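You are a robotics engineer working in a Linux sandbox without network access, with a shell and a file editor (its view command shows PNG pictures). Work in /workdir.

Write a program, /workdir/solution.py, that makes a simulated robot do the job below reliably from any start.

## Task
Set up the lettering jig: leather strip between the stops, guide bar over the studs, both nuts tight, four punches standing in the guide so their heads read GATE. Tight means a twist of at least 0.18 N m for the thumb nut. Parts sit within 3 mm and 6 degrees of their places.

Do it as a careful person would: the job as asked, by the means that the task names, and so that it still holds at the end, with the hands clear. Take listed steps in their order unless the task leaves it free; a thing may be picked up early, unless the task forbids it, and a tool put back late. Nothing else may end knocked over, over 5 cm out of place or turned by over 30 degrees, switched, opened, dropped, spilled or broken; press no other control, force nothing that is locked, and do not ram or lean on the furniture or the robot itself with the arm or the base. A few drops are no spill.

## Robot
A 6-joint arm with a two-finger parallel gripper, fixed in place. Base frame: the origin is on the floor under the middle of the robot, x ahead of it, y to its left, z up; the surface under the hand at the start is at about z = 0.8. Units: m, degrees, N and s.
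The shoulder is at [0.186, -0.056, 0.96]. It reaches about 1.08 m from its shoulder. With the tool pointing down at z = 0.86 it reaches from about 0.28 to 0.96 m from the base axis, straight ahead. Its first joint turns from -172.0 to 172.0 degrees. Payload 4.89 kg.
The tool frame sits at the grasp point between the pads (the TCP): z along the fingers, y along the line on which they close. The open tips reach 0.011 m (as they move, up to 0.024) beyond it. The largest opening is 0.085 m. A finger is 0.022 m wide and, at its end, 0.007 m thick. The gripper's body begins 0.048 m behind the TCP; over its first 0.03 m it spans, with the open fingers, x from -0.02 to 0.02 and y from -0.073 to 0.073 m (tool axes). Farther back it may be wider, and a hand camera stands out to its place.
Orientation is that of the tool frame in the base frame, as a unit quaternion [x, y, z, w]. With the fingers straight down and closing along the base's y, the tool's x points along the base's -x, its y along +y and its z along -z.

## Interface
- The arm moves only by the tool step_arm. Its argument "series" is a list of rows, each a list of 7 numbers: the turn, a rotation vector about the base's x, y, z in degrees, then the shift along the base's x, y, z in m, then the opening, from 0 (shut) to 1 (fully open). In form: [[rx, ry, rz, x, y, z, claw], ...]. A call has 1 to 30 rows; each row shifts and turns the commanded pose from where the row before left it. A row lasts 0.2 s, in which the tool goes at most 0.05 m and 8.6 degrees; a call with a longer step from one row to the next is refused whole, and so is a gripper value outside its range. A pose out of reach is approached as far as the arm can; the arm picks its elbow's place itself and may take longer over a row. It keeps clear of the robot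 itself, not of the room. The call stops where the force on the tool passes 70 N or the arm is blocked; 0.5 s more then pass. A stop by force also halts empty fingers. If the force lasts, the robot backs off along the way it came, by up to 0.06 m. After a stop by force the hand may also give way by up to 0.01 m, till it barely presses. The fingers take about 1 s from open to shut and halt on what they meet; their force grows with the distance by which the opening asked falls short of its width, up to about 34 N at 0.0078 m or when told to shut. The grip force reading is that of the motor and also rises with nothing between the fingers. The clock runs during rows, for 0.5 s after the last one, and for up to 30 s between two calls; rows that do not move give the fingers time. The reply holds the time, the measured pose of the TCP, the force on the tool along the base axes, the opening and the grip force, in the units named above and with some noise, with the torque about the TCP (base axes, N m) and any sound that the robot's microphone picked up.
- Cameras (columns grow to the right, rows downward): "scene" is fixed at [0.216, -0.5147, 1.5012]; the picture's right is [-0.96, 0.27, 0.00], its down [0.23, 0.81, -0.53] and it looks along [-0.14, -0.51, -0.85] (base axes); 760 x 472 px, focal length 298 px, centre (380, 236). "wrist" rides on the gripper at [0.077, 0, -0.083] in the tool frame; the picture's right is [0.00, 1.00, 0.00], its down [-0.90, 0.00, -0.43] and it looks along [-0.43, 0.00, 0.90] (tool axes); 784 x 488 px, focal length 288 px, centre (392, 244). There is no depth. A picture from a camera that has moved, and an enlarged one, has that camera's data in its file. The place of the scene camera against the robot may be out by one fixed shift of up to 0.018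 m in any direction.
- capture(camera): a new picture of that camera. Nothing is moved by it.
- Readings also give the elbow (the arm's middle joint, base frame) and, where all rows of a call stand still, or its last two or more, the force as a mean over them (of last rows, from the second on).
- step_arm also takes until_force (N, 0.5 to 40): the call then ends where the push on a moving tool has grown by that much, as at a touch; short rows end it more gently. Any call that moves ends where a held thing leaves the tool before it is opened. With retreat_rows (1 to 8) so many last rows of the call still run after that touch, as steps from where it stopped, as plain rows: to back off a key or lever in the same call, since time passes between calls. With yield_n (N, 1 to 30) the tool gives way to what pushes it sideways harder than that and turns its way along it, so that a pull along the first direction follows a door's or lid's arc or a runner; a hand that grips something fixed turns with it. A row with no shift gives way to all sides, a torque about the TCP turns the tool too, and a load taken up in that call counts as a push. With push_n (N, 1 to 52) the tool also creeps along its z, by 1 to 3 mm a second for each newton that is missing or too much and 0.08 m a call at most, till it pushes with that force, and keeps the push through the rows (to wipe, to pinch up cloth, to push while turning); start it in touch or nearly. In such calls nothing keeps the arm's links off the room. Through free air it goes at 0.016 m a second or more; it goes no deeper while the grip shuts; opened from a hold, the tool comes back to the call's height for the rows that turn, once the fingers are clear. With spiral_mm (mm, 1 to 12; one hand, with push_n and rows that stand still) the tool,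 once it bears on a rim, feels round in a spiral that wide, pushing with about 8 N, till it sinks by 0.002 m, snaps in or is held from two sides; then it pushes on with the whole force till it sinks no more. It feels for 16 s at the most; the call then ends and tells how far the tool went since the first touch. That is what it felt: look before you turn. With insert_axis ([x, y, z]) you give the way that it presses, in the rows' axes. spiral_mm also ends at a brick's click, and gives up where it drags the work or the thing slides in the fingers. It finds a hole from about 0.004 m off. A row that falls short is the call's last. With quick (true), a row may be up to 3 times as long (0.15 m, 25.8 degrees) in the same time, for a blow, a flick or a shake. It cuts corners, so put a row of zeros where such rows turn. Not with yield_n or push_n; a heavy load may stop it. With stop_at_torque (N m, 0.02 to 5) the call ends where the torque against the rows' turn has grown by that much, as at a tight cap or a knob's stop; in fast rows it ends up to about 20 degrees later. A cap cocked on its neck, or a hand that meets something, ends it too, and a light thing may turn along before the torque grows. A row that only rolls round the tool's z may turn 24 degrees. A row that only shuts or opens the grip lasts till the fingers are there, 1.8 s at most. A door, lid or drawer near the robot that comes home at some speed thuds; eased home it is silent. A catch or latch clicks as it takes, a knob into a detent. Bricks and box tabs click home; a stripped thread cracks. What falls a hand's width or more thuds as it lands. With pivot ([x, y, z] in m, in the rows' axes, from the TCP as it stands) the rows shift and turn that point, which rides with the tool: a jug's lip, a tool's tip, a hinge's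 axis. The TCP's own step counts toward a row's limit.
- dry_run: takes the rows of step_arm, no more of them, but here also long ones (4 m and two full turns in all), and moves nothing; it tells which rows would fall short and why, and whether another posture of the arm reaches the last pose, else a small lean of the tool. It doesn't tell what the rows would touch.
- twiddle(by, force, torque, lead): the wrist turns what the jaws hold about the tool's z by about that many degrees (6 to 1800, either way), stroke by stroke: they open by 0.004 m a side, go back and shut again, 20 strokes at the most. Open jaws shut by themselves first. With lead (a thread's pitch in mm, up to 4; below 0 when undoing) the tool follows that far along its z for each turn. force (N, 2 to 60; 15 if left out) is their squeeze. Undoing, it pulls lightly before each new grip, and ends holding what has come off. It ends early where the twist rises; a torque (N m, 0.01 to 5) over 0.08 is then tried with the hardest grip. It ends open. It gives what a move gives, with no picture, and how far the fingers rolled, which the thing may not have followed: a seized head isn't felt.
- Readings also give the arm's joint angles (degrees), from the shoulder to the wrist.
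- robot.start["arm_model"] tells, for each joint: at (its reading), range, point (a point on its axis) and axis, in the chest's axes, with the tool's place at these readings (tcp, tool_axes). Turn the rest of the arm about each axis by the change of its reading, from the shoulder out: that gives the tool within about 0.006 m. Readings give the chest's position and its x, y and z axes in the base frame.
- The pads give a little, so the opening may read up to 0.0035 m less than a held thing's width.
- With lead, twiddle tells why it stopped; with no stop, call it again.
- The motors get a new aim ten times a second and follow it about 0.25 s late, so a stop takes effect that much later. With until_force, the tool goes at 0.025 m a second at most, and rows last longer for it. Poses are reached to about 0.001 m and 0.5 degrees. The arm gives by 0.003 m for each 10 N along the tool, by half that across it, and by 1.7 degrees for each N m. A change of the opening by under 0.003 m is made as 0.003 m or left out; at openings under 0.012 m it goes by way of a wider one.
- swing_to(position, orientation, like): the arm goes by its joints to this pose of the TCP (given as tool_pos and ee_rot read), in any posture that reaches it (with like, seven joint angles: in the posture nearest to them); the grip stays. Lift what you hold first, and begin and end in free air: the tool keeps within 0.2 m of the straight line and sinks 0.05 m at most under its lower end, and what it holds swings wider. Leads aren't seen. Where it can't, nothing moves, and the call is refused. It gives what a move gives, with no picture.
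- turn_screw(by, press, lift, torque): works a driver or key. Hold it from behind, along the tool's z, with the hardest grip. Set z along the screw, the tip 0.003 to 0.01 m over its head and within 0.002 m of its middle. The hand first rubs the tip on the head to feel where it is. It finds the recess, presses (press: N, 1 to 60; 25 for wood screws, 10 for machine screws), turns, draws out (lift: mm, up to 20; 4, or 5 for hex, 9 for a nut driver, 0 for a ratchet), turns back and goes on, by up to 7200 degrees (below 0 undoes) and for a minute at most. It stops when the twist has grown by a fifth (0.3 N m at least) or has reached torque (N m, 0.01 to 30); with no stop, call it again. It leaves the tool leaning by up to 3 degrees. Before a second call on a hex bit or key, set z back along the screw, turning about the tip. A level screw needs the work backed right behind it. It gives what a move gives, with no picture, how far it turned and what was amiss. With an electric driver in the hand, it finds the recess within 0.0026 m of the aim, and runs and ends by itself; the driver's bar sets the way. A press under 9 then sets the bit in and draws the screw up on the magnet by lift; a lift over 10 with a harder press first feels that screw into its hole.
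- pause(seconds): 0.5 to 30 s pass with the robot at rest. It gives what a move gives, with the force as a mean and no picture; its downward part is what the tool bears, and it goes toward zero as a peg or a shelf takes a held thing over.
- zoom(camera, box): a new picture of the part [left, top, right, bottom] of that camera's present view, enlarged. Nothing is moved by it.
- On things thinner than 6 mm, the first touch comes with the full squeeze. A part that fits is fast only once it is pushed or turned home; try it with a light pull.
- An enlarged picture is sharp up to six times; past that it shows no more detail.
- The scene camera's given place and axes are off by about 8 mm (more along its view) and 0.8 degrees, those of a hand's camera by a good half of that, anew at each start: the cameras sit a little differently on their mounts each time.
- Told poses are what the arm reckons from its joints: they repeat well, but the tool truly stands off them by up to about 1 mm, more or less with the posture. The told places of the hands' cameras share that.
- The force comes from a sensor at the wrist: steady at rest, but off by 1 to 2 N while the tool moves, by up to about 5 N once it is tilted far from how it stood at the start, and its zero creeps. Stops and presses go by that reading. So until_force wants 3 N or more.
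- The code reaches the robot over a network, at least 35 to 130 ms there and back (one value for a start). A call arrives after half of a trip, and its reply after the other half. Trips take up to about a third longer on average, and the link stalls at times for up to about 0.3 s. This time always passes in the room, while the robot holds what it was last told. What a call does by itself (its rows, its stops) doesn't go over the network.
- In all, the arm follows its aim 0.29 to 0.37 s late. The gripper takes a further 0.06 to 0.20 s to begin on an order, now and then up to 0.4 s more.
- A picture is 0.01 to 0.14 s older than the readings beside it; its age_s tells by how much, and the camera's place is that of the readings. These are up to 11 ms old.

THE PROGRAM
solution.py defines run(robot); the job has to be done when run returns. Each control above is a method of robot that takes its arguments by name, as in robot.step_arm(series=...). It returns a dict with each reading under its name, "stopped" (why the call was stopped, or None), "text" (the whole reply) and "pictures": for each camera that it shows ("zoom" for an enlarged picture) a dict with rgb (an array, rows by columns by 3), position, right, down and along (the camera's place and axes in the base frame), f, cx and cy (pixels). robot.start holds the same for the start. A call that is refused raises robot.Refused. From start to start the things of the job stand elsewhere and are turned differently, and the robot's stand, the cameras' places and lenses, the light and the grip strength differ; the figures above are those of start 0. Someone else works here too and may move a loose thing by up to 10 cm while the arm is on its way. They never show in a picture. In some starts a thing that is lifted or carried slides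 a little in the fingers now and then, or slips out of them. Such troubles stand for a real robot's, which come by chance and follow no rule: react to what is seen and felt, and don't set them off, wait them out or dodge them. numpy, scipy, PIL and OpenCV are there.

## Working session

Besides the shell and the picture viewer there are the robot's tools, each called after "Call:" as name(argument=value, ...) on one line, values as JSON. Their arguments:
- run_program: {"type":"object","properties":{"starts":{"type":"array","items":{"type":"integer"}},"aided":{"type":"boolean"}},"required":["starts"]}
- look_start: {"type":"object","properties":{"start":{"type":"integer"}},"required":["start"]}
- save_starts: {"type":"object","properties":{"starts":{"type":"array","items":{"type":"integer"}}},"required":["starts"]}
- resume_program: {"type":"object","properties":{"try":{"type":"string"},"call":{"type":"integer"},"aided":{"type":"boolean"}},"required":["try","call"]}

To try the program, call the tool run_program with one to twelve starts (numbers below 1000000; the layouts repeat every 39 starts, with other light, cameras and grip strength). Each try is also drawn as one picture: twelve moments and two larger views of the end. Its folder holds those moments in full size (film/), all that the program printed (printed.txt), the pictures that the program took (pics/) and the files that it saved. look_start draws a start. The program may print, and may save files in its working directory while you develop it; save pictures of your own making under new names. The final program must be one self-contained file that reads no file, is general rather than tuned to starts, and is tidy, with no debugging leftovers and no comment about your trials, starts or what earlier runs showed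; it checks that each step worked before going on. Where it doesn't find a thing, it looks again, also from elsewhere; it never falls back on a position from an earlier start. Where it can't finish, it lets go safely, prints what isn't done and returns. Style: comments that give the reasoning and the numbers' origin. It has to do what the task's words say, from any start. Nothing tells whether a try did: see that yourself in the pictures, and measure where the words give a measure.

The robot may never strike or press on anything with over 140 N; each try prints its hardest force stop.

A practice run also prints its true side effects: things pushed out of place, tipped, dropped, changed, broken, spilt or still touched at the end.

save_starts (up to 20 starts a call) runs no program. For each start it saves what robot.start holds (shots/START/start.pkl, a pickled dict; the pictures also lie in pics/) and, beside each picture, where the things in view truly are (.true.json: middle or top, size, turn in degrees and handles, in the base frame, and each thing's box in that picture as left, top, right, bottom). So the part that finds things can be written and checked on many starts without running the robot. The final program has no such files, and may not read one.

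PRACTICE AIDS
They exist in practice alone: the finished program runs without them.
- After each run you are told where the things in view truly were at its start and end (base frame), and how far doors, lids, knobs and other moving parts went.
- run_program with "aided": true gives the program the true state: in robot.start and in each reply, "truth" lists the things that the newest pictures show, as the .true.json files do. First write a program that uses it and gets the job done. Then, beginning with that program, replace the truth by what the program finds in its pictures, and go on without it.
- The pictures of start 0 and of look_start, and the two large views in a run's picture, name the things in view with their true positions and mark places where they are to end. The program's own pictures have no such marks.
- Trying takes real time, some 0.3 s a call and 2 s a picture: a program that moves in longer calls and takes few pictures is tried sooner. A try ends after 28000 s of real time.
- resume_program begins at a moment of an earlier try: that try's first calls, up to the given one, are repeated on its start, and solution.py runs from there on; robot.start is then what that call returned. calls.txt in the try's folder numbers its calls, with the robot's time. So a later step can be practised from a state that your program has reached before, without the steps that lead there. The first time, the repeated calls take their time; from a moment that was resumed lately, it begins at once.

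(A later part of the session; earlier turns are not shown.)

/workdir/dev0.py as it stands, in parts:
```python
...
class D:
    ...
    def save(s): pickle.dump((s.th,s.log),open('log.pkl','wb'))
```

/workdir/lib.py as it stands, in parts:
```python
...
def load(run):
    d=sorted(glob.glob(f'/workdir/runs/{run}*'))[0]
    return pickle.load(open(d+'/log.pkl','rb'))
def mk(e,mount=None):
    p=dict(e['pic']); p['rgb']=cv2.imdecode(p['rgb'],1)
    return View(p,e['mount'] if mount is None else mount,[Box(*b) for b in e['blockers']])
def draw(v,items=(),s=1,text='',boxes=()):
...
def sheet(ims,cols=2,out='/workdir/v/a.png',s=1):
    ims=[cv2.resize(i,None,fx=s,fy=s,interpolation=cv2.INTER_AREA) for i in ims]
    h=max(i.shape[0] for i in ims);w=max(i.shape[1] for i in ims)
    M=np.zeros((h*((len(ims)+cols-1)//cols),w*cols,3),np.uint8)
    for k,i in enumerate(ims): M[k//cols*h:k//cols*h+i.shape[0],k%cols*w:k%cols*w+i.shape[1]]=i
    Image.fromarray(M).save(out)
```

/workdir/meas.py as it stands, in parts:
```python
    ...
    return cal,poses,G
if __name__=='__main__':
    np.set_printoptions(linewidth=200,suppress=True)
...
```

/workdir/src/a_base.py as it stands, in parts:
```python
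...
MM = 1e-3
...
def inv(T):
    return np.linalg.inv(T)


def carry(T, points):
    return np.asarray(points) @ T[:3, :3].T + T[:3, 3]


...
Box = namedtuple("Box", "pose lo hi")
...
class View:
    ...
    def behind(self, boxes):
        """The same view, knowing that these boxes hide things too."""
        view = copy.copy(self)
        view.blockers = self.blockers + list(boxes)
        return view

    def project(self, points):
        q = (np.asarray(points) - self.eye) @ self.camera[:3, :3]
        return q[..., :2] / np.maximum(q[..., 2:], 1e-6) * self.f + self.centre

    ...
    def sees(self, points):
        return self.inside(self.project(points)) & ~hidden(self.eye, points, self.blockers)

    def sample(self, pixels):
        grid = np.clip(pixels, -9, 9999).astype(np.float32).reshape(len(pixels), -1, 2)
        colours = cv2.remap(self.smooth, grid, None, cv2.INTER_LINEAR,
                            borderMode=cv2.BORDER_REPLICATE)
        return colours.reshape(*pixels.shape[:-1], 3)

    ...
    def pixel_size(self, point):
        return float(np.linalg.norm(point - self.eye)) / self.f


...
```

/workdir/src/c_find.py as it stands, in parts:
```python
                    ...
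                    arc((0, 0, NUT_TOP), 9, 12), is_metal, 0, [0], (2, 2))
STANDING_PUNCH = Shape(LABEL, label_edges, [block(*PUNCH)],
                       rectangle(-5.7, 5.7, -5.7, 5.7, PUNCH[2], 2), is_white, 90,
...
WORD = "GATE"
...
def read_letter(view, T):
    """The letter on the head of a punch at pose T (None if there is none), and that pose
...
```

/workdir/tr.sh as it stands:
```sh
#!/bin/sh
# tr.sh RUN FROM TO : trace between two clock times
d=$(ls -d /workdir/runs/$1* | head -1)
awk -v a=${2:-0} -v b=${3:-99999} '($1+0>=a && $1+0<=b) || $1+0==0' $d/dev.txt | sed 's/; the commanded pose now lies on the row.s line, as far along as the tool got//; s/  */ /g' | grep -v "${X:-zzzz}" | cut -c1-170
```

Call:
run_program(starts=[43,44,45,46,47,50,51,52], aided=true)

```text
start 43: the program ran to its end; ended at 357 s after 207 calls; force stops 0; side effects: none; picture: runs/018_start43/film.png
truly, at the start (base frame, m): lettering jig middle [0.369, -0.552, 0.826], turned -8.0 degrees; leather strip middle [0.185, -0.463, 0.802], turned 106.0 degrees; guide bar middle [0.395, -0.46, 0.809], turned 160.0 degrees; letter punch middle [0.546, -0.48, 0.835], turned 156.0 degrees; letter punch middle [0.565, -0.436, 0.835], turned 156.0 degrees; letter punch middle [0.59, -0.5, 0.835], turned 156.0 degrees; letter punch middle [0.609, -0.456, 0.835], turned 156.0 degrees; thumb nut middle [0.227, -0.597, 0.808], turned 23.0 degrees; thumb nut middle [0.147, -0.543, 0.808], turned 69.0 degrees; badge blank middle [-0.015, -0.628, 0.803], turned 170.0 degrees; badge blank middle [0.054, -0.639, 0.803], turned 170.0 degrees; booklet middle [-0.137, -0.628, 0.802], turned 170.0 degrees; badge blank middle [0.123, -0.651, 0.803], turned 170.0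 degrees; booklet middle [-0.26, -0.607, 0.802], turned 170.0 degrees; leather key fob middle [0.185, -0.763, 0.802], turned 170.0 degrees; wooden rest middle [0.237, -0.427, 0.805], turned -100.0 degrees
truly, at the end (base frame, m): lettering jig middle [0.369, -0.552, 0.826], turned -8.0 degrees; leather strip middle [0.185, -0.463, 0.802], turned 106.0 degrees; guide bar middle [0.397, -0.459, 0.809], turned 160.0 degrees; letter punch middle [0.496, -0.439, 0.807], turned -165.0 degrees; letter punch middle [0.578, -0.406, 0.82], turned 153.0 degrees; letter punch middle [0.286, -0.47, 0.807], turned -166.0 degrees; letter punch middle [0.576, -0.541, 0.807], turned 108.0 degrees; thumb nut middle [0.229, -0.598, 0.808], turned 23.0 degrees; thumb nut middle [0.077, -0.492, 0.808], turned 67.0 degrees; punch rack middle [0.578, -0.468, 0.81], turned 156.0 degrees; laminating pouch middle [0.702, -0.586, 0.8], turned 170.0 degrees; laminating pouch middle [0.805, -0.603, 0.8], turned 170.0 degrees; laminating pouch middle [0.909, -0.62, 0.8], turned 170.0 degrees; pencil middle [0.486, -0.813, 0.895], turned -10.0 degrees; pencil middle [0.442, -0.806, 0.895], turned -10.0 degrees; pencil middle [0.397, -0.798, 0.895], turned -10.0 degrees

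start 44: the program ran to its end; ended at 390 s after 239 calls; force stops 0; side effects: none; picture: runs/018_start44/film.png
truly, at the start (base frame, m): lettering jig middle [0.4, -0.657, 0.826], turned 176.0 degrees; leather strip middle [0.272, -0.545, 0.812], turned -77.0 degrees; guide bar middle [0.42, -0.523, 0.809], turned 139.0 degrees; letter punch middle [0.562, -0.716, 0.835], turned -157.0 degrees; letter punch middle [0.543, -0.672, 0.835], turned -157.0 degrees; letter punch middle [0.606, -0.697, 0.835], turned -157.0 degrees; letter punch middle [0.587, -0.652, 0.835], turned -157.0 degrees; thumb nut middle [0.309, -0.757, 0.808], turned 10.0 degrees; thumb nut middle [0.254, -0.663, 0.808], turned 11.0 degrees; badge blank middle [0.011, -0.765, 0.803], turned 176.0 degrees; badge blank middle [0.081, -0.77, 0.803], turned 176.0 degrees; booklet middle [-0.11, -0.776, 0.802], turned 176.0 degrees; badge blank middle [0.151, -0.774, 0.803], turned 176.0 degrees; wooden rest middle [0.272, -0.545, 0.805], turned -77.0 degrees; booklet middle [-0.234, -0.767, 0.802], turned 176.0 degrees
truly, at the end (base frame, m): lettering jig middle [0.4, -0.657, 0.826], turned 176.0 degrees; leather strip middle [0.313, -0.574, 0.811], turned -76.0 degrees; guide bar middle [0.403, -0.671, 0.825], turned 129.0 degrees; letter punch middle [0.562, -0.716, 0.835], turned -157.0 degrees; letter punch middle [0.459, -0.596, 0.807], turned 131.0 degrees; letter punch middle [0.522, -0.677, 0.826], turned -157.0 degrees; letter punch middle [0.587, -0.652, 0.835], turned -157.0 degrees; thumb nut middle [0.373, -0.761, 0.808], turned 59.0 degrees; thumb nut middle [0.274, -0.664, 0.813], turned 104.0 degrees; punch rack middle [0.575, -0.684, 0.81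], turned -157.0 degrees; pencil middle [0.528, -0.902, 0.895], turned -4.0 degrees; pencil middle [0.483, -0.898, 0.895], turned -4.0 degrees; pencil middle [0.438, -0.895, 0.895], turned -4.0 degrees; pencil stand middle [0.483, -0.898, 0.825], turned 176.0 degrees; laminating pouch middle [0.721, -0.655, 0.8], turned 176.0 degrees; leather key fob middle [0.343, -0.888, 0.802], turned 176.0 degrees

start 45: the program ran to its end; ended at 345 s after 243 calls; force stops 0; side effects: none; picture: runs/018_start45/film.png
truly, at the start (base frame, m): lettering jig middle [0.46, -0.547, 0.826], turned -51.0 degrees; leather strip middle [0.328, -0.44, 0.812], turned -86.0 degrees; guide bar middle [0.525, -0.38, 0.809], turned -1.0 degrees; letter punch middle [0.645, -0.542, 0.835], turned -159.0 degrees; letter punch middle [0.628, -0.498, 0.835], turned -159.0 degrees; letter punch middle [0.69, -0.525, 0.835], turned -159.0 degrees; letter punch middle [0.673, -0.481, 0.835], turned -159.0 degrees; thumb nut middle [0.341, -0.622, 0.808], turned 6.0 degrees; thumb nut middle [0.265, -0.545, 0.808], turned 113.0 degrees
truly, at the end (base frame, m): lettering jig middle [0.46, -0.547, 0.826], turned -51.0 degrees; leather strip middle [0.359, -0.462, 0.811], turned -85.0 degrees; guide bar middle [0.507, -0.428, 0.809], turned 3.0 degrees; letter punch middle [0.566, -0.576, 0.835], turned -145.0 degrees; letter punch middle [0.52, -0.491, 0.807], turned -92.0 degrees; letter punch middle [0.606, -0.549, 0.835], turned -145.0 degrees; letter punch middle [0.578, -0.51, 0.835], turned -159.0 degrees; thumb nut middle [0.413, -0.513, 0.826], turned 150.0 degrees; thumb nut middle [0.336, -0.57, 0.813], turned -128.0 degrees; punch rack middle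 [0.572, -0.543, 0.81], turned -145.0 degrees; laminating pouch middle [0.797, -0.499, 0.8], turned -178.0 degrees; pencil middle [0.632, -0.766, 0.895], turned 2.0 degrees; pencil middle [0.587, -0.768, 0.895], turned 2.0 degrees; pencil middle [0.542, -0.77, 0.895], turned 2.0 degrees; pencil stand middle [0.587, -0.768, 0.825], turned -178.0 degrees; laminating pouch middle [0.902, -0.495, 0.8], turned -178.0 degrees

start 46: the program ran to its end; ended at 71 s after 50 calls; force stops 0; side effects: fob blank is still touched; picture: runs/018_start46/film.png
truly, at the start (base frame, m): lettering jig middle [0.543, -0.625, 0.826], turned -60.0 degrees; leather strip middle [0.329, -0.478, 0.812], turned -97.0 degrees; guide bar middle [0.505, -0.459, 0.809], turned 158.0 degrees; letter punch middle [0.704, -0.564, 0.835], turned 164.0 degrees; letter punch middle [0.717, -0.518, 0.835], turned 164.0 degrees; letter punch middle [0.75, -0.577, 0.835], turned 164.0 degrees; letter punch middle [0.763, -0.531, 0.835], turned 164.0 degrees; thumb nut middle [0.435, -0.516, 0.808], turned 12.0 degrees; thumb nut middle [0.308, -0.63, 0.808], turned -175.0 degrees; wooden rest middle [0.329, -0.478, 0.805], turned -97.0 degrees; badge blank middle [0.114, -0.668, 0.803], turned 169.0 degrees; badge blank middle [0.183, -0.681, 0.803], turned 169.0 degrees; booklet middle [-0.008, -0.664, 0.802], turned 169.0 degrees; badge blank middle [0.251, -0.695, 0.803], turned 169.0 degrees
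truly, at the end (base frame, m): lettering jig middle [0.543, -0.625, 0.826], turned -60.0 degrees; leather strip middle [0.544, -0.628, 0.819], turned -59.0 degrees; guide bar middle [0.505, -0.459, 0.809], turned 158.0 degrees; letter punch middle [0.704, -0.564, 0.835], turned 164.0 degrees; letter punch middle [0.75, -0.577, 0.835], turned 164.0 degrees; thumb nut middle [0.435, -0.516, 0.808], turned 12.0 degrees; thumb nut middle [0.308, -0.63, 0.808], turned -175.0 degrees; punch rack middle [0.734, -0.547, 0.81], turned 164.0 degrees; pencil middle [0.521, -0.85, 0.895], turned -11.0 degrees; pencil stand middle [0.565, -0.859, 0.825], turned 169.0 degrees; leather key fob middle [0.428, -0.832, 0.802], turned 169.0 degrees; pencil middle [0.565, -0.859, 0.895], turned -11.0 degrees; pencil middle [0.609, -0.868, 0.895], turned -11.0 degrees; leather key fob middle [0.369, -0.82, 0.802], turned 169.0 degrees; wooden rest middle [0.329, -0.478, 0.805], turned -97.0 degrees; laminating pouch middle [0.832, -0.647, 0.8], turned 169.0 degrees
Traceback (most recent call last):
  File "solution.py", line 1612, in run
    try: _run(robot)
         ~~~~^^^^^^^
  File "solution.py", line 1622, in _run
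    if rng.random()<0.5: job.lay_strip('strip'); job.locate('jig'); job.lay_bar('bar'); job.locate('bar')
                         ~~~~~~~~~~~~~^^^^^^^^^
  File "solution.py", line 1425, in lay_strip
    self.insert("jig", shift(z=PLATE[2] * MM), (STOP_TOP - PLATE[2]) * MM)
    ~~~~~~~~~~~^^^^^^^^^^^^^^^^^^^^^^^^^^^^^^^^^^^^^^^^^^^^^^^^^^^^^^^^^^^
  File "solution.py", line 1306, in insert
    raise Trouble("it does not go into its place")
<run_path>.Trouble: it does not go into its place

start 47: the program ran to its end; ended at 357 s after 208 calls; force stops 0; side effects: none; picture: runs/018_start47/film.png
truly, at the start (base frame, m): lettering jig middle [0.479, -0.477, 0.826], turned 177.0 degrees; leather strip middle [0.249, -0.475, 0.812], turned -71.0 degrees; guide bar middle [0.534, -0.375, 0.809], turned 172.0 degrees; letter punch middle [0.631, -0.535, 0.835], turned 144.0 degrees; letter punch middle [0.659, -0.496, 0.835], turned 144.0 degrees; letter punch middle [0.67, -0.563, 0.835], turned 144.0 degrees; letter punch middle [0.698, -0.524, 0.835], turned 144.0 degrees; thumb nut middle [0.432, -0.546, 0.808], turned 2.0 degrees; thumb nut middle [0.384, -0.608, 0.808], turned -25.0 degrees
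truly, at the end (base frame, m): lettering jig middle [0.479, -0.477, 0.826], turned 177.0 degrees; leather strip middle [0.327, -0.474, 0.802], turned -69.0 degrees; guide bar middle [0.62, -0.374, 0.809], turned 172.0 degrees; letter punch middle [0.477, -0.494, 0.845], turned 145.0 degrees; letter punch middle [0.419, -0.512, 0.82], turned 21.0 degrees; letter punch middle [0.563, -0.535, 0.807], turned -56.0 degrees; letter punch middle [0.505, -0.478, 0.845], turned 141.0 degrees; thumb nut middle [0.45, -0.526, 0.808], turned -30.0 degrees; thumb nut middle [0.424, -0.561, 0.808], turned -90.0 degrees; punch rack middle [0.665, -0.53, 0.81], turned 144.0 degrees; pencil middle [0.521, -0.715, 0.895], turned -3.0 degrees; pencil middle [0.566, -0.717, 0.895], turned -3.0 degrees; pencil middle [0.611, -0.72, 0.895], turned -3.0 degrees; pencil stand middle [0.566, -0.717, 0.825], turned 177.0 degrees; laminating pouch middle [0.8, -0.47, 0.8], turned 177.0 degrees; leather key fob middle [0.426, -0.709, 0.802], turned 177.0 degrees
truly, parts that move: laminator power switch slides from 0 (shut) to 14 (open) mm: 0 at the start, 0 to 0 on the way, 0 at the end

start 50: the program ran to its end; ended at 366 s after 225 calls; force stops 0; side effects: none; picture: runs/018_start50/film.png
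truly, at the start (base frame, m): lettering jig middle [0.293, 0.692, 0.826], turned -77.0 degrees; leather strip middle [0.22, 0.471, 0.812], turned -6.0 degrees; guide bar middle [0.166, 0.709, 0.809], turned -104.0 degrees; letter punch middle [0.328, 0.843, 0.835], turned -80.0 degrees; letter punch middle [0.28, 0.835, 0.835], turned -80.0 degrees; letter punch middle [0.319, 0.89, 0.835], turned -80.0 degrees; letter punch middle [0.272, 0.882, 0.835], turned -80.0 degrees; thumb nut middle [0.237, 0.568, 0.808], turned 177.0 degrees; thumb nut middle [0.431, 0.615, 0.808], turned 99.0 degrees; badge blank middle [0.507, 0.35, 0.803], turned -77.0 degrees; badge blank middle [0.492, 0.419, 0.803], turned -77.0 degrees; badge blank middle [0.477, 0.487, 0.803], turned -77.0 degrees; booklet middle [0.553, 0.237, 0.802], turned -77.0 degrees; leather key fob middle [0.557, 0.587, 0.802], turned -77.0 degrees; wooden rest middle [0.22, 0.471, 0.805], turned -6.0 degrees; booklet middle [0.58, 0.115, 0.802], turned -77.0 degrees
truly, at the end (base frame, m): lettering jig middle [0.293, 0.692, 0.826], turned -77.0 degrees; leather strip middle [0.25, 0.524, 0.802], turned 2.0 degrees; guide bar middle [0.226, 0.697, 0.809], turned -88.0 degrees; letter punch middle [0.322, 0.81, 0.807], turned 164.0 degrees; letter punch middle [0.275, 0.834, 0.835], turned -80.0 degrees; letter punch middle [0.316, 0.841, 0.827], turned -163.0 degrees; letter punch middle [0.277, 0.884, 0.835], turned -80.0 degrees; thumb nut middle [0.274, 0.552, 0.81], turned -101.0 degrees; thumb nut middle [0.38, 0.587, 0.808], turned 93.0 degrees; punch rack middle [0.3, 0.863, 0.81], turned -80.0 degrees; laminating pouch middle [0.199, 0.999, 0.8], turned -77.0 degrees; pencil middle [0.491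, 0.884, 0.895], turned 103.0 degrees; laminating pouch middle [0.177, 1.101, 0.8], turned -77.0 degrees; pencil middle [0.501, 0.841, 0.895], turned 103.0 degrees; pencil middle [0.511, 0.797, 0.895], turned 103.0 degrees; pencil stand middle [0.501, 0.841, 0.825], turned -77.0 degrees
truly, parts that move: label maker clear key slides from 0 (shut) to 2 (open) mm: -0 at the start, -0 to -0 on the way, -0 at the end; label maker print key slides from 0 (shut) to 2 (open) mm: -0 at the start, -0 to -0 on the way, -0 at the end; label maker power key slides from 0 (shut) to 2 (open) mm: -0 at the start, -0 to -0 on the way, -0 at the end; label maker tape lid turns from 0 (shut) to 100 (open) degrees: 0 at the start, 0 to 0 on the way, 0 at the end; label maker n key slides from 0 (shut) to 2 (open) mm: -0 at the start, -0 to -0 on the way, -0 at the end; label maker m key slides from 0 (shut) to 2 (open) mm: -0 at the start, -0 to -0 on the way, -0 at the end; label maker b key slides from 0 (shut) to 2 (open) mm: -0 at the start, -0 to -0 on the way, -0 at the end; label maker v key slides from 0 (shut) to 2 (open) mm: -0 at the start, -0 to -0 on the way, -0 at the end

start 51: the program ran to its end; ended at 351 s after 215 calls; force stops 0; side effects: none; picture: runs/018_start51/film.png
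truly, at the start (base frame, m): lettering jig middle [0.57, -0.359, 0.826], turned -67.0 degrees; leather strip middle [0.337, -0.341, 0.812], turned -112.0 degrees; guide bar middle [0.475, -0.218, 0.809], turned -156.0 degrees; letter punch middle [0.677, -0.28, 0.835], turned -163.0 degrees; letter punch middle [0.663, -0.234, 0.835], turned -163.0 degrees; letter punch middle [0.723, -0.266, 0.835], turned -163.0 degrees; letter punch middle [0.709, -0.221, 0.835], turned -163.0 degrees; thumb nut middle [0.46, -0.313, 0.808], turned 19.0 degrees; thumb nut middle [0.324, -0.448, 0.808], turned 34.0 degrees; punch rack middle [0.693, -0.25, 0.81], turned -163.0 degrees; wooden rest middle [0.337, -0.341, 0.805], turned -112.0 degrees; pencil middle [0.646, -0.576, 0.895], turned 12.0 degrees; pencil middle [0.69, -0.567, 0.895], turned 12.0 degrees; pencil middle [0.734, -0.557, 0.895], turned 12.0 degrees; pencil stand middle [0.69, -0.567, 0.825], turned -168.0 degrees; leather key fob middle [0.553, -0.596, 0.802], turned -168.0 degrees
truly, at the end (base frame, m): lettering jig middle [0.57, -0.359, 0.826], turned -67.0 degrees; leather strip middle [0.571, -0.36, 0.817], turned -67.0 degrees; guide bar middle [0.571, -0.358, 0.828], turned 113.0 degrees; letter punch middle [0.673, -0.352, 0.807], turned -103.0 degrees; letter punch middle [0.609, -0.274, 0.85], turned -163.0 degrees; letter punch middle [0.532, -0.425, 0.807], turned -7.0 degrees; letter punch middle [0.663, -0.267, 0.835], turned -161.0 degrees; thumb nut middle [0.655, -0.43, 0.808], turned -170.0 degrees; thumb nut middle [0.399, -0.491, 0.808], turned 37.0 degrees; punch rack middle [0.647, -0.295, 0.81], turned -163.0 degrees; laminating pouch middle [0.851, -0.267, 0.8], turned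 -168.0 degrees; laminating pouch middle [0.954, -0.245, 0.8], turned -168.0 degrees; pencil middle [0.734, -0.557, 0.895], turned 12.0 degrees; pencil middle [0.69, -0.567, 0.895], turned 12.0 degrees; pencil middle [0.646, -0.576, 0.895], turned 12.0 degrees; pencil stand middle [0.69, -0.567, 0.825], turned -168.0 degrees

start 52: the program ran to its end; ended at 363 s after 250 calls; force stops 0; side effects: none; picture: runs/018_start52/film.png
truly, at the start (base frame, m): lettering jig middle [0.545, -0.569, 0.826], turned 117.0 degrees; leather strip middle [0.356, -0.416, 0.812], turned -106.0 degrees; guide bar middle [0.578, -0.409, 0.809], turned 168.0 degrees; letter punch middle [0.667, -0.631, 0.835], turned -175.0 degrees; letter punch middle [0.663, -0.584, 0.835], turned -175.0 degrees; letter punch middle [0.714, -0.628, 0.835], turned -175.0 degrees; letter punch middle [0.711, -0.58, 0.835], turned -175.0 degrees; thumb nut middle [0.421, -0.427, 0.808], turned -4.0 degrees; thumb nut middle [0.356, -0.561, 0.808], turned 153.0 degrees; wooden rest middle [0.356, -0.416, 0.805], turned -106.0 degrees; badge blank middle [0.246, -0.651, 0.803], turned 171.0 degrees; badge blank middle [0.177, -0.64, 0.803], turned 171.0 degrees; leather key fob middle [0.309, -0.763, 0.802], turned 171.0 degrees; leather key fob middle [0.368, -0.773, 0.802], turned 171.0 degrees
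truly, at the end (base frame, m): 
  return _methods._mean(a, axis=axis, dtype=dtype,
  ret = ret.dtype.type(ret / rcount)
```

```bash
cd /workdir; for s in 43 44 45 47 50 51 52; do echo "-- $s"; grep "trouble\|DROP\|search\|limit\|left the" runs/018_start$s/dev.txt | sed 's/  */ /g; s/DROP //; s/\[[0-9. -]*\] \[/[/' | cut -c1-90 | tr '\n' ';'; echo; done; X="letter\|PUNCH" ./tr.sh 018_start46 30 80 | head -30;  X="zz" ./tr.sh 018_start52 18 50 | head -40
```

```text
-- 43
 51.4 trouble the fingers met something on the way down; 64.5 strip [19, 20, 21]; 90.2 stop: r5: the held thing left the tool [410.6 -476.3 847.3 y160.7 t179.7] [-0.4, 0.7; 90.2 trouble it slipped out of the fingers; 103.4 bar [26, 27, 28]; 128.6 trouble the fingers closed to 0 mm; 142.7 first nut [33, 34, 35]; 172.1 stop: r5: the held thing left the tool [245.9 -582.1 868.7 y90.1 t179.7] [0.2, 0.0,; 172.1 trouble it slipped out of the fingers; 186.7 second nut [40, 41, 42]; 231.6 G [47, 48, 49]; 270.9 A [54, 55, 56]; 315.3 T [61, 62, 63]; 356.8 E [68, 69, 70];
-- 44
 83.9 strip [24, 25, 26]; 131.3 bar [31, 32, 33]; 158.6 stop: r6: the held thing left the tool [278.3 -663.4 883.8 y90.2 t179.6] [-1.0, -0.; 158.6 trouble it slipped out of the fingers; 173.1 first nut [38, 39, 40]; 221.3 second nut [45, 46, 47]; 229.0 search G; 246.7 trouble the G is nowhere to be seen; 258.1 G [58, 59, 60]; 300.6 A [65, 66, 67]; 344.5 T [72, 73, 74]; 357.7 search E; 377.4 trouble the E is nowhere to be seen; 390.2 E [103, 104, 105];
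-- 45
 71.8 strip [22, 23, 24]; 110.7 bar [29, 30, 31]; 150.8 first nut [36, 37, 38]; 190.1 second nut [43, 44, 45]; 195.8 search G; 211.4 trouble the G is nowhere to be seen; 222.1 G [61, 62, 63]; 227.5 search A; 274.6 A [79, 80, 81]; 280.1 search T; 295.8 trouble the T is nowhere to be seen; 306.4 T [97, 98, 99]; 344.6 E [104, 105, 106];
-- 47
 71.0 strip [19, 20, 21]; 90.3 trouble the fingers met something on the way down; 102.8 bar [26, 27, 28]; 144.0 first nut [33, 34, 35]; 190.2 second nut [40, 41, 42]; 231.8 G [47, 48, 49]; 274.2 A [54, 55, 56]; 314.9 T [61, 62, 63]; 357.3 E [68, 69, 70];
-- 50
 92.6 strip [26, 27, 28]; 134.7 bar [33, 34, 35]; 156.3 trouble the fingers closed to 0 mm; 170.3 first nut [40, 41, 42]; 212.1 second nut [47, 48, 49]; 250.4 G [54, 55, 56]; 267.5 trouble the fingers met something on the way down; 280.2 A [61, 62, 63]; 286.4 search T; 324.3 T [71, 72, 73]; 330.6 search E; 365.8 E [80, 81, 82];
-- 51
 142.2 trouble the fingers closed to 0 mm; 156.7 first nut [31, 32, 33]; 199.1 second nut [38, 39, 40]; 235.8 G [45, 46, 47]; 271.9 A [52, 53, 54]; 311.9 T [59, 60, 61]; 350.8 E [66, 67, 68];
-- 52
 75.5 strip [21, 22, 23]; 114.7 bar [28, 29, 30]; 154.9 first nut [35, 36, 37]; 165.0 search second nut; 201.8 second nut [46, 47, 48]; 207.1 search G; 252.6 G [62, 63, 64]; 257.7 search A; 291.8 A [71, 72, 73]; 296.9 search T; 331.4 T [81, 82, 83]; 336.4 search E; 352.4 trouble the E is nowhere to be seen; 363.2 E [100, 101, 102];
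 36.1 meas [15, 16] FLAT_STRIP OK [329.4 -477.9 809.9 y83.6 t0.4] s0.87 300 d5.8
 46.7 took strip [ -0.1 -0.1 -0. 0.1 -0. -22.2] w31.0 [-74.73 21.66 370.12] o43
 54.2 held 17 [ -0.1 -0.3 -0. 0.2 -0.4 -22. ] [0.95] 0.95
 54.2 refit [17] jig_edges [ 0. 0. 0.2 0.1 -0.2 0. ] s0.59 200
 58.4 hover [-0.1 0.3 -0.2 0.3 0.1 -7. ]
 59.7 stop: r3: touch [544.8 -627.6 840.4 y121.1 t180.0] [-0.1, 0.3, 0.7] w31.0
 61.3 stop: r5: touch [544.8 -627.7 839.0 y121.1 t179.9] [-0.3, 0.6, 0.9] w31.0
 61.3 lowered False gap 4.9 [-0.2 0.2 -0.2 0.2 0.2 -4.9]
 63.7 held 18 [ -0.2 1.2 0. 0.2 -0.2 -21.8] [0.97] 0.97
 63.7 refit [18] jig_edges [ 0. 0. 0. -0.2 -0.3 0. ] s0.60 202
 65.2 stop: r1: touch [544.4 -628.9 839.8 y120.7 t178.7] [0.2, 0.4, 0.8] w31.0
 67.5 held 19 [ -0.1 1.2 0. -0.1 -0.4 -21.8] [0.96] 0.96
 67.5 refit [19] jig_edges [0. 0. 0. 0.3 0.1 0. ] s0.67 201
 68.5 hover [-0.1 -0.5 0.2 0. 0.3 -6. ]
 69.7 stop: r3: touch [545.1 -628.4 839.4 y120.7 t179.2] [-0.2, 0.3, 1.2] w31.0
 71.4 stop: r5: touch [544.7 -628.2 838.5 y120.7 t179.6] [-0.2, 0.0, 0.1] w31.0
 71.4 lowered False gap 4.6 [-0.2 -0.8 0.2 0.3 -0. -4.6]
 71.4 Traceback (most recent call last):
 File "solution.py", line 1612, in run
 try: _run(robot)
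 ~~~~^^^^^^^
 File "solution.py", line 1622, in _run
 if rng.random()<0.5: job.lay_strip('strip'); job.locate('jig'); job.lay_bar('bar'); job.locate('bar')
 ~~~~~~~~~~~~~^^^^^^^^^
 File "solution.py", line 1425, in lay_strip
 self.insert("jig", shift(z=PLATE[2] * MM), (STOP_TOP - PLATE[2]) * MM)
 ~~~~~~~~~~~^^^^^^^^^^^^^^^^^^^^^^^^^^^^^^^^^^^^^^^^^^^^^^^^^^^^^^^^^^^
 File "solution.py", line 1306, in insert
 raise Trouble("it does not go into its place")
<run_path>.Trouble: it does not go into its place
 22.0 meas [7] JIG OK [546.3 -569.0 798.4 y116.6 t0.0] s0.91 297 d2.8
 22.0 meas [8] FLAT_STRIP OK [352.0 -419.5 796.6 y75.2 t3.9] s0.89 150 d2.8
 22.0 meas [9] UPRIGHT_NUT OK [357.5 -560.5 800.0 y-0.0 t0.0] s0.97 106 d0.7
 22.0 meas [10] UPRIGHT_NUT OK [421.6 -426.9 800.0 y0.0 t0.0] s0.92 106 d0.3
 22.0 meas [11] STANDING_PUNCH OK [711.4 -578.9 805.0 y5.0 t0.0] s0.98 48 d1.4
 22.0 letter None -175
 22.0 meas [12] STANDING_PUNCH OK [667.4 -630.6 805.0 y4.9 t0.0] s0.98 48 d1.0
 22.0 letter None -175
 22.0 meas [13] STANDING_PUNCH OK [715.2 -626.8 805.0 y5.1 t0.0] s0.98 48 d0.1
 22.0 letter None -175
 22.0 meas [14] STANDING_PUNCH OK [663.6 -582.8 805.0 y5.1 t0.0] s0.98 48 d2.6
 22.0 letter None -175
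 40.8 meas [17, 18] JIG OK [545.6 -568.8 799.7 y-63.4 t0.0] s0.92 632 d0.7
 46.0 meas [19, 20] FLAT_STRIP OK [356.5 -415.9 809.4 y74.2 t0.4] s0.86 300 d5.7
```

```bash
cd /workdir && X="letter\|PUNCH" ./tr.sh 018_start46 1 35 | head -12; X="letter\|PUNCH" ./tr.sh 018_start43 36 52;  X="zz" ./tr.sh 018_start44 225 236 | head -12; X="zz" ./tr.sh 018_start50 255 268;  python3 - <<'EOF'
from lib import *
ims=[]
def sh(run,i):
    L,_=load(run); v=mk(L[i]); best={}
    for f in L[i]['fits']:
        if f[0] not in best or f[3]>best[f[0]][3]: best[f[0]]=f
    im=draw(v,text=f"{run} {i}")
    for k,f in enumerate(best.values()):
        w=v.behind([Box(*b) for b in f[4]]); e=globals()[f[0]](carry(inv(f[2]),v.eye)/MM); W=carry(f[2],e[:,:3]*MM); W=W[w.sees(W)]
        for a in v.project(W): cv2.circle(im,(int(round(a[0])),int(round(a[1]))),1,[(255,0,0),(0,255,0)][k%2],-1)
    return im
sheet([sh(*a) for a in (('018_start46',13),('018_start46',14),('018_start46',17),('018_start52',11),('018_start44',48),('018_start44',49))],3,s=0.62)
EOF
```

```text
 2.9 meas [1] UPRIGHT_BAR OK [508.8 -456.7 799.4 y158.2 t0.5] s0.98 380 d0.8
 5.9 meas [2] UPRIGHT_BAR OK [507.6 -457.0 798.2 y-21.8 t1.0] s0.98 364 d1.2
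 10.1 meas [3] UPRIGHT_BAR OK [506.3 -460.7 799.1 y-21.8 t0.6] s0.98 364 d4.7
 15.3 meas [4] UPRIGHT_BAR OK [505.5 -456.1 799.6 y-21.9 t0.3] s0.98 364 d3.3
 18.5 meas [5] UPRIGHT_BAR OK [502.9 -457.8 798.9 y-21.8 t0.3] s0.99 364 d6.0
 18.5 mount [ 0.3 -0.3 -0.2 -1. 2.3 -0.7] 0.090
 22.8 meas [7] JIG OK [545.2 -627.5 797.1 y120.6 t0.0] s0.91 316 d4.1
 22.8 meas [8] FLAT_STRIP OK [325.6 -482.3 798.4 y84.4 t3.4] s0.91 150 d1.9
 22.8 meas [9] UPRIGHT_NUT OK [308.6 -630.5 800.0 y0.0 t0.0] s0.97 106 d0.7
 22.8 meas [10] UPRIGHT_NUT OK [435.7 -516.3 800.0 y0.0 t0.0] s0.94 106 d1.5
 File "solution.py", line 1612, in run
 try: _run(robot)
 38.0 meas [15, 16] JIG OK [369.1 -551.6 799.7 y-7.6 t0.0] s0.91 632 d0.4
 44.0 meas [17, 18] FLAT_STRIP OK [184.9 -462.3 799.6 y106.3 t0.4] s0.75 300 d1.4
 51.4 stop: r13: touch [184.1 -462.1 832.0 y106.5 t179.8] [-0.1, 0.5, 1.6] w42.9
 51.4 trouble the fingers met something on the way down
 229.0 meas [48, 49] JIG OK [401.2 -657.9 799.7 y-4.2 t0.0] s0.76 632 d0.2
 229.0 search G
 232.8 meas [51] STANDING_PUNCH OK [562.9 -715.7 805.0 y23.1 t0.0] s0.99 48 d1.6
 232.8 letter None -67
 235.9 meas [53] STANDING_PUNCH OK [561.9 -713.5 805.0 y23.2 t0.0] s0.98 48 d0.5
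 235.9 letter None 113
 256.9 meas [57, 58] JIG OK [293.1 691.5 799.8 y-77.4 t0.0] s0.94 632 d0.1
 261.9 meas [59, 60] STANDING_PUNCH OK [280.6 834.6 804.5 y-79.9 t0.0] s0.99 96 d0.9
 261.9 letter A -80
 267.5 stop: r2: touch [280.3 834.4 887.2 y-79.8 t179.8] [-0.3, 1.2, 1.1] w26.3
 267.5 trouble the fingers met something on the way down
```

View /workdir/v/a.png

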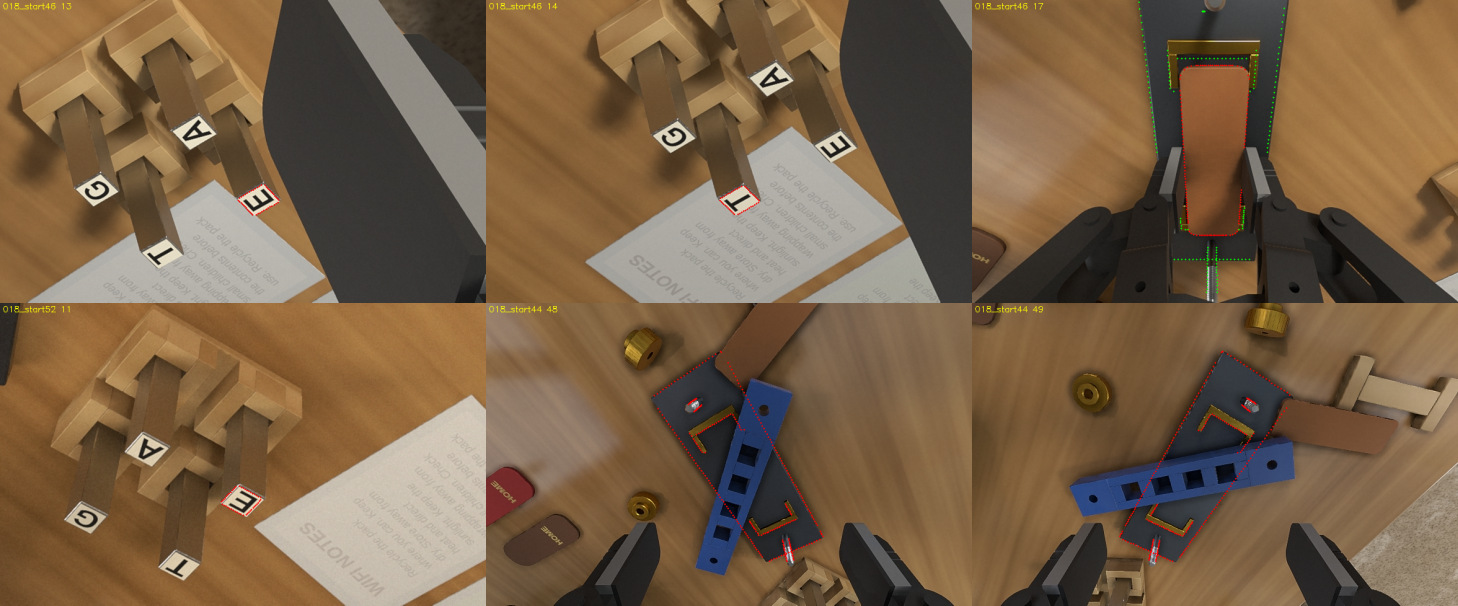

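```bash
cd /workdir && cat > t20.py <<'EOF'
from lib import *
rows=[];D=[]
for d in sorted(glob.glob('runs/01[28]_start*')):
    L,_=pickle.load(open(d+'/log.pkl','rb')); row=[]
    for e in L:
        f=[f for f in e['fits'] if f[0]=='label_edges' and f[3]>0.9]
        if not f: continue
        v=mk(e); T=max(f,key=lambda f:f[3])[2]; s=np.linspace(-7.5,7.5,60); x,y=np.meshgrid(s,-s)
        l,T2=read_letter(v,T)
        im=v.sample(v.project(carry(T2,np.dstack([x,y,np.full_like(x,60)])*MM))).astype(np.uint8).copy()
        D.append((d,e,T))
        cv2.putText(im,l or '?',(0,9),0,.35,(255,0,0),1); row.append(im)
    row=(row+[np.zeros((60,60,3),np.uint8)]*16)[:16]; rows.append(np.hstack(row)); print(d,end=' ')
Image.fromarray(np.vstack(rows)).save('v/a.png')
EOF
python3 t20.py
```

```text
runs/012_start40 runs/012_start41 runs/012_start42 runs/018_start43 runs/018_start44 runs/018_start45 runs/018_start46 runs/018_start47 runs/018_start50 runs/018_start51 runs/018_start52 
```

View /workdir/v/a.png

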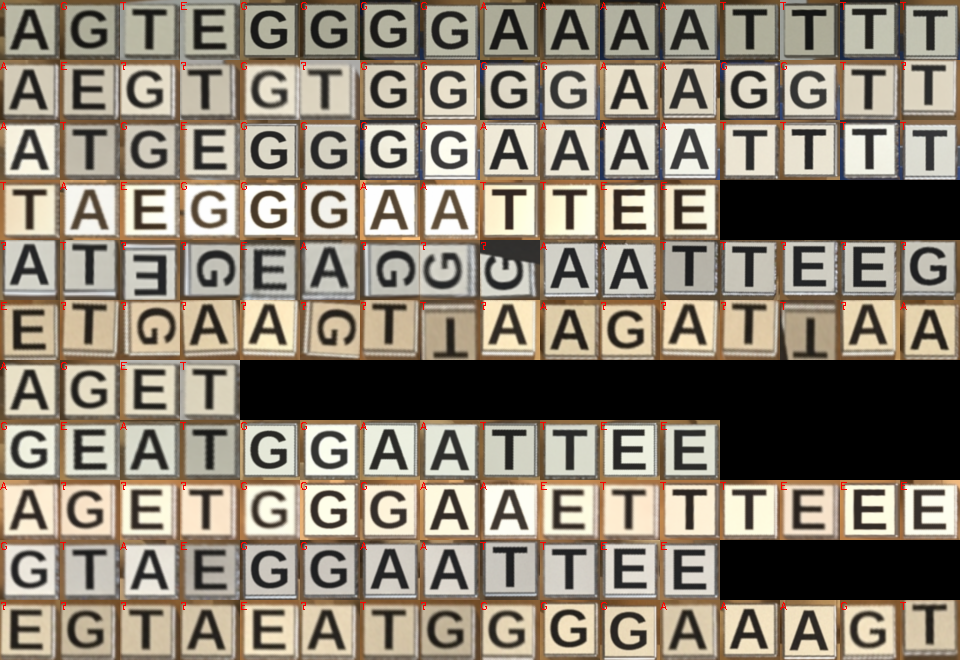

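```bash
cd /workdir && cat > drops.py <<'EOF'
from lib import *
NM={'strip':'leather strip','bar':'guide bar','first nut':'thumb nut','second nut':'thumb nut'}
def drops():
    out=[]
    for d in sorted(glob.glob('runs/018_start*')):
        L,_=pickle.load(open(d+'/log.pkl','rb')); prev=[]
        for e in L:
            if 'drop' not in e: continue
            name,c,ids,known=e['drop']; nm=NM.get(name,'letter punch'); th=[]
            for i in ids:
                t=L[i]['truth']; t=t['things'] if isinstance(t,dict) else t
                th+=[x for x in t if x['name']==nm]
            th=[x for x in th if all(np.linalg.norm(np.array(x['centre'][:2])-P[:2,3])>.009 for k,(s,P) in known.items() if k not in('jig','bar','strip')) and all(np.linalg.norm(np.array(x['centre'])-p)>.003 for p in prev)]
            th.sort(key=lambda x:np.linalg.norm(np.array(x['centre'])-c))
            if th and np.linalg.norm(np.array(th[0]['centre'])-c)<.16:
                out.append((d[-2:],name,c,[L[i] for i in ids],known,th[0])); prev.append(np.array(th[0]['centre']))
    return out
if __name__=='__main__':
    D=drops(); pickle.dump(D,open('v/drops.pkl','wb')); ims=[]
    for k,(d,name,c,es,known,t) in enumerate(D):
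        v=mk(es[1]); p=v.project(np.array(t['centre'])); r=(0.1 if name in('bar','strip') else 0.045 if name in WORD else 0.025)/v.pixel_size(np.array(t['centre']))
        im=cv2.resize(cv2.getRectSubPix(v.rgb.astype(np.uint8),(int(2*r),int(2*r)),tuple(map(float,np.clip(p,0,v.size-1)))),(140,140),interpolation=cv2.INTER_CUBIC)
        cv2.putText(im,f"{k} {name[:3]} t{t['tilt']} d{np.linalg.norm((t['centre']-c)[:2])*1e3:.0f}",(1,11),0,.4,(255,255,0),1); ims.append(im)
    sheet(ims,10); print(len(D))
EOF
python3 drops.py
```

```text
46
```

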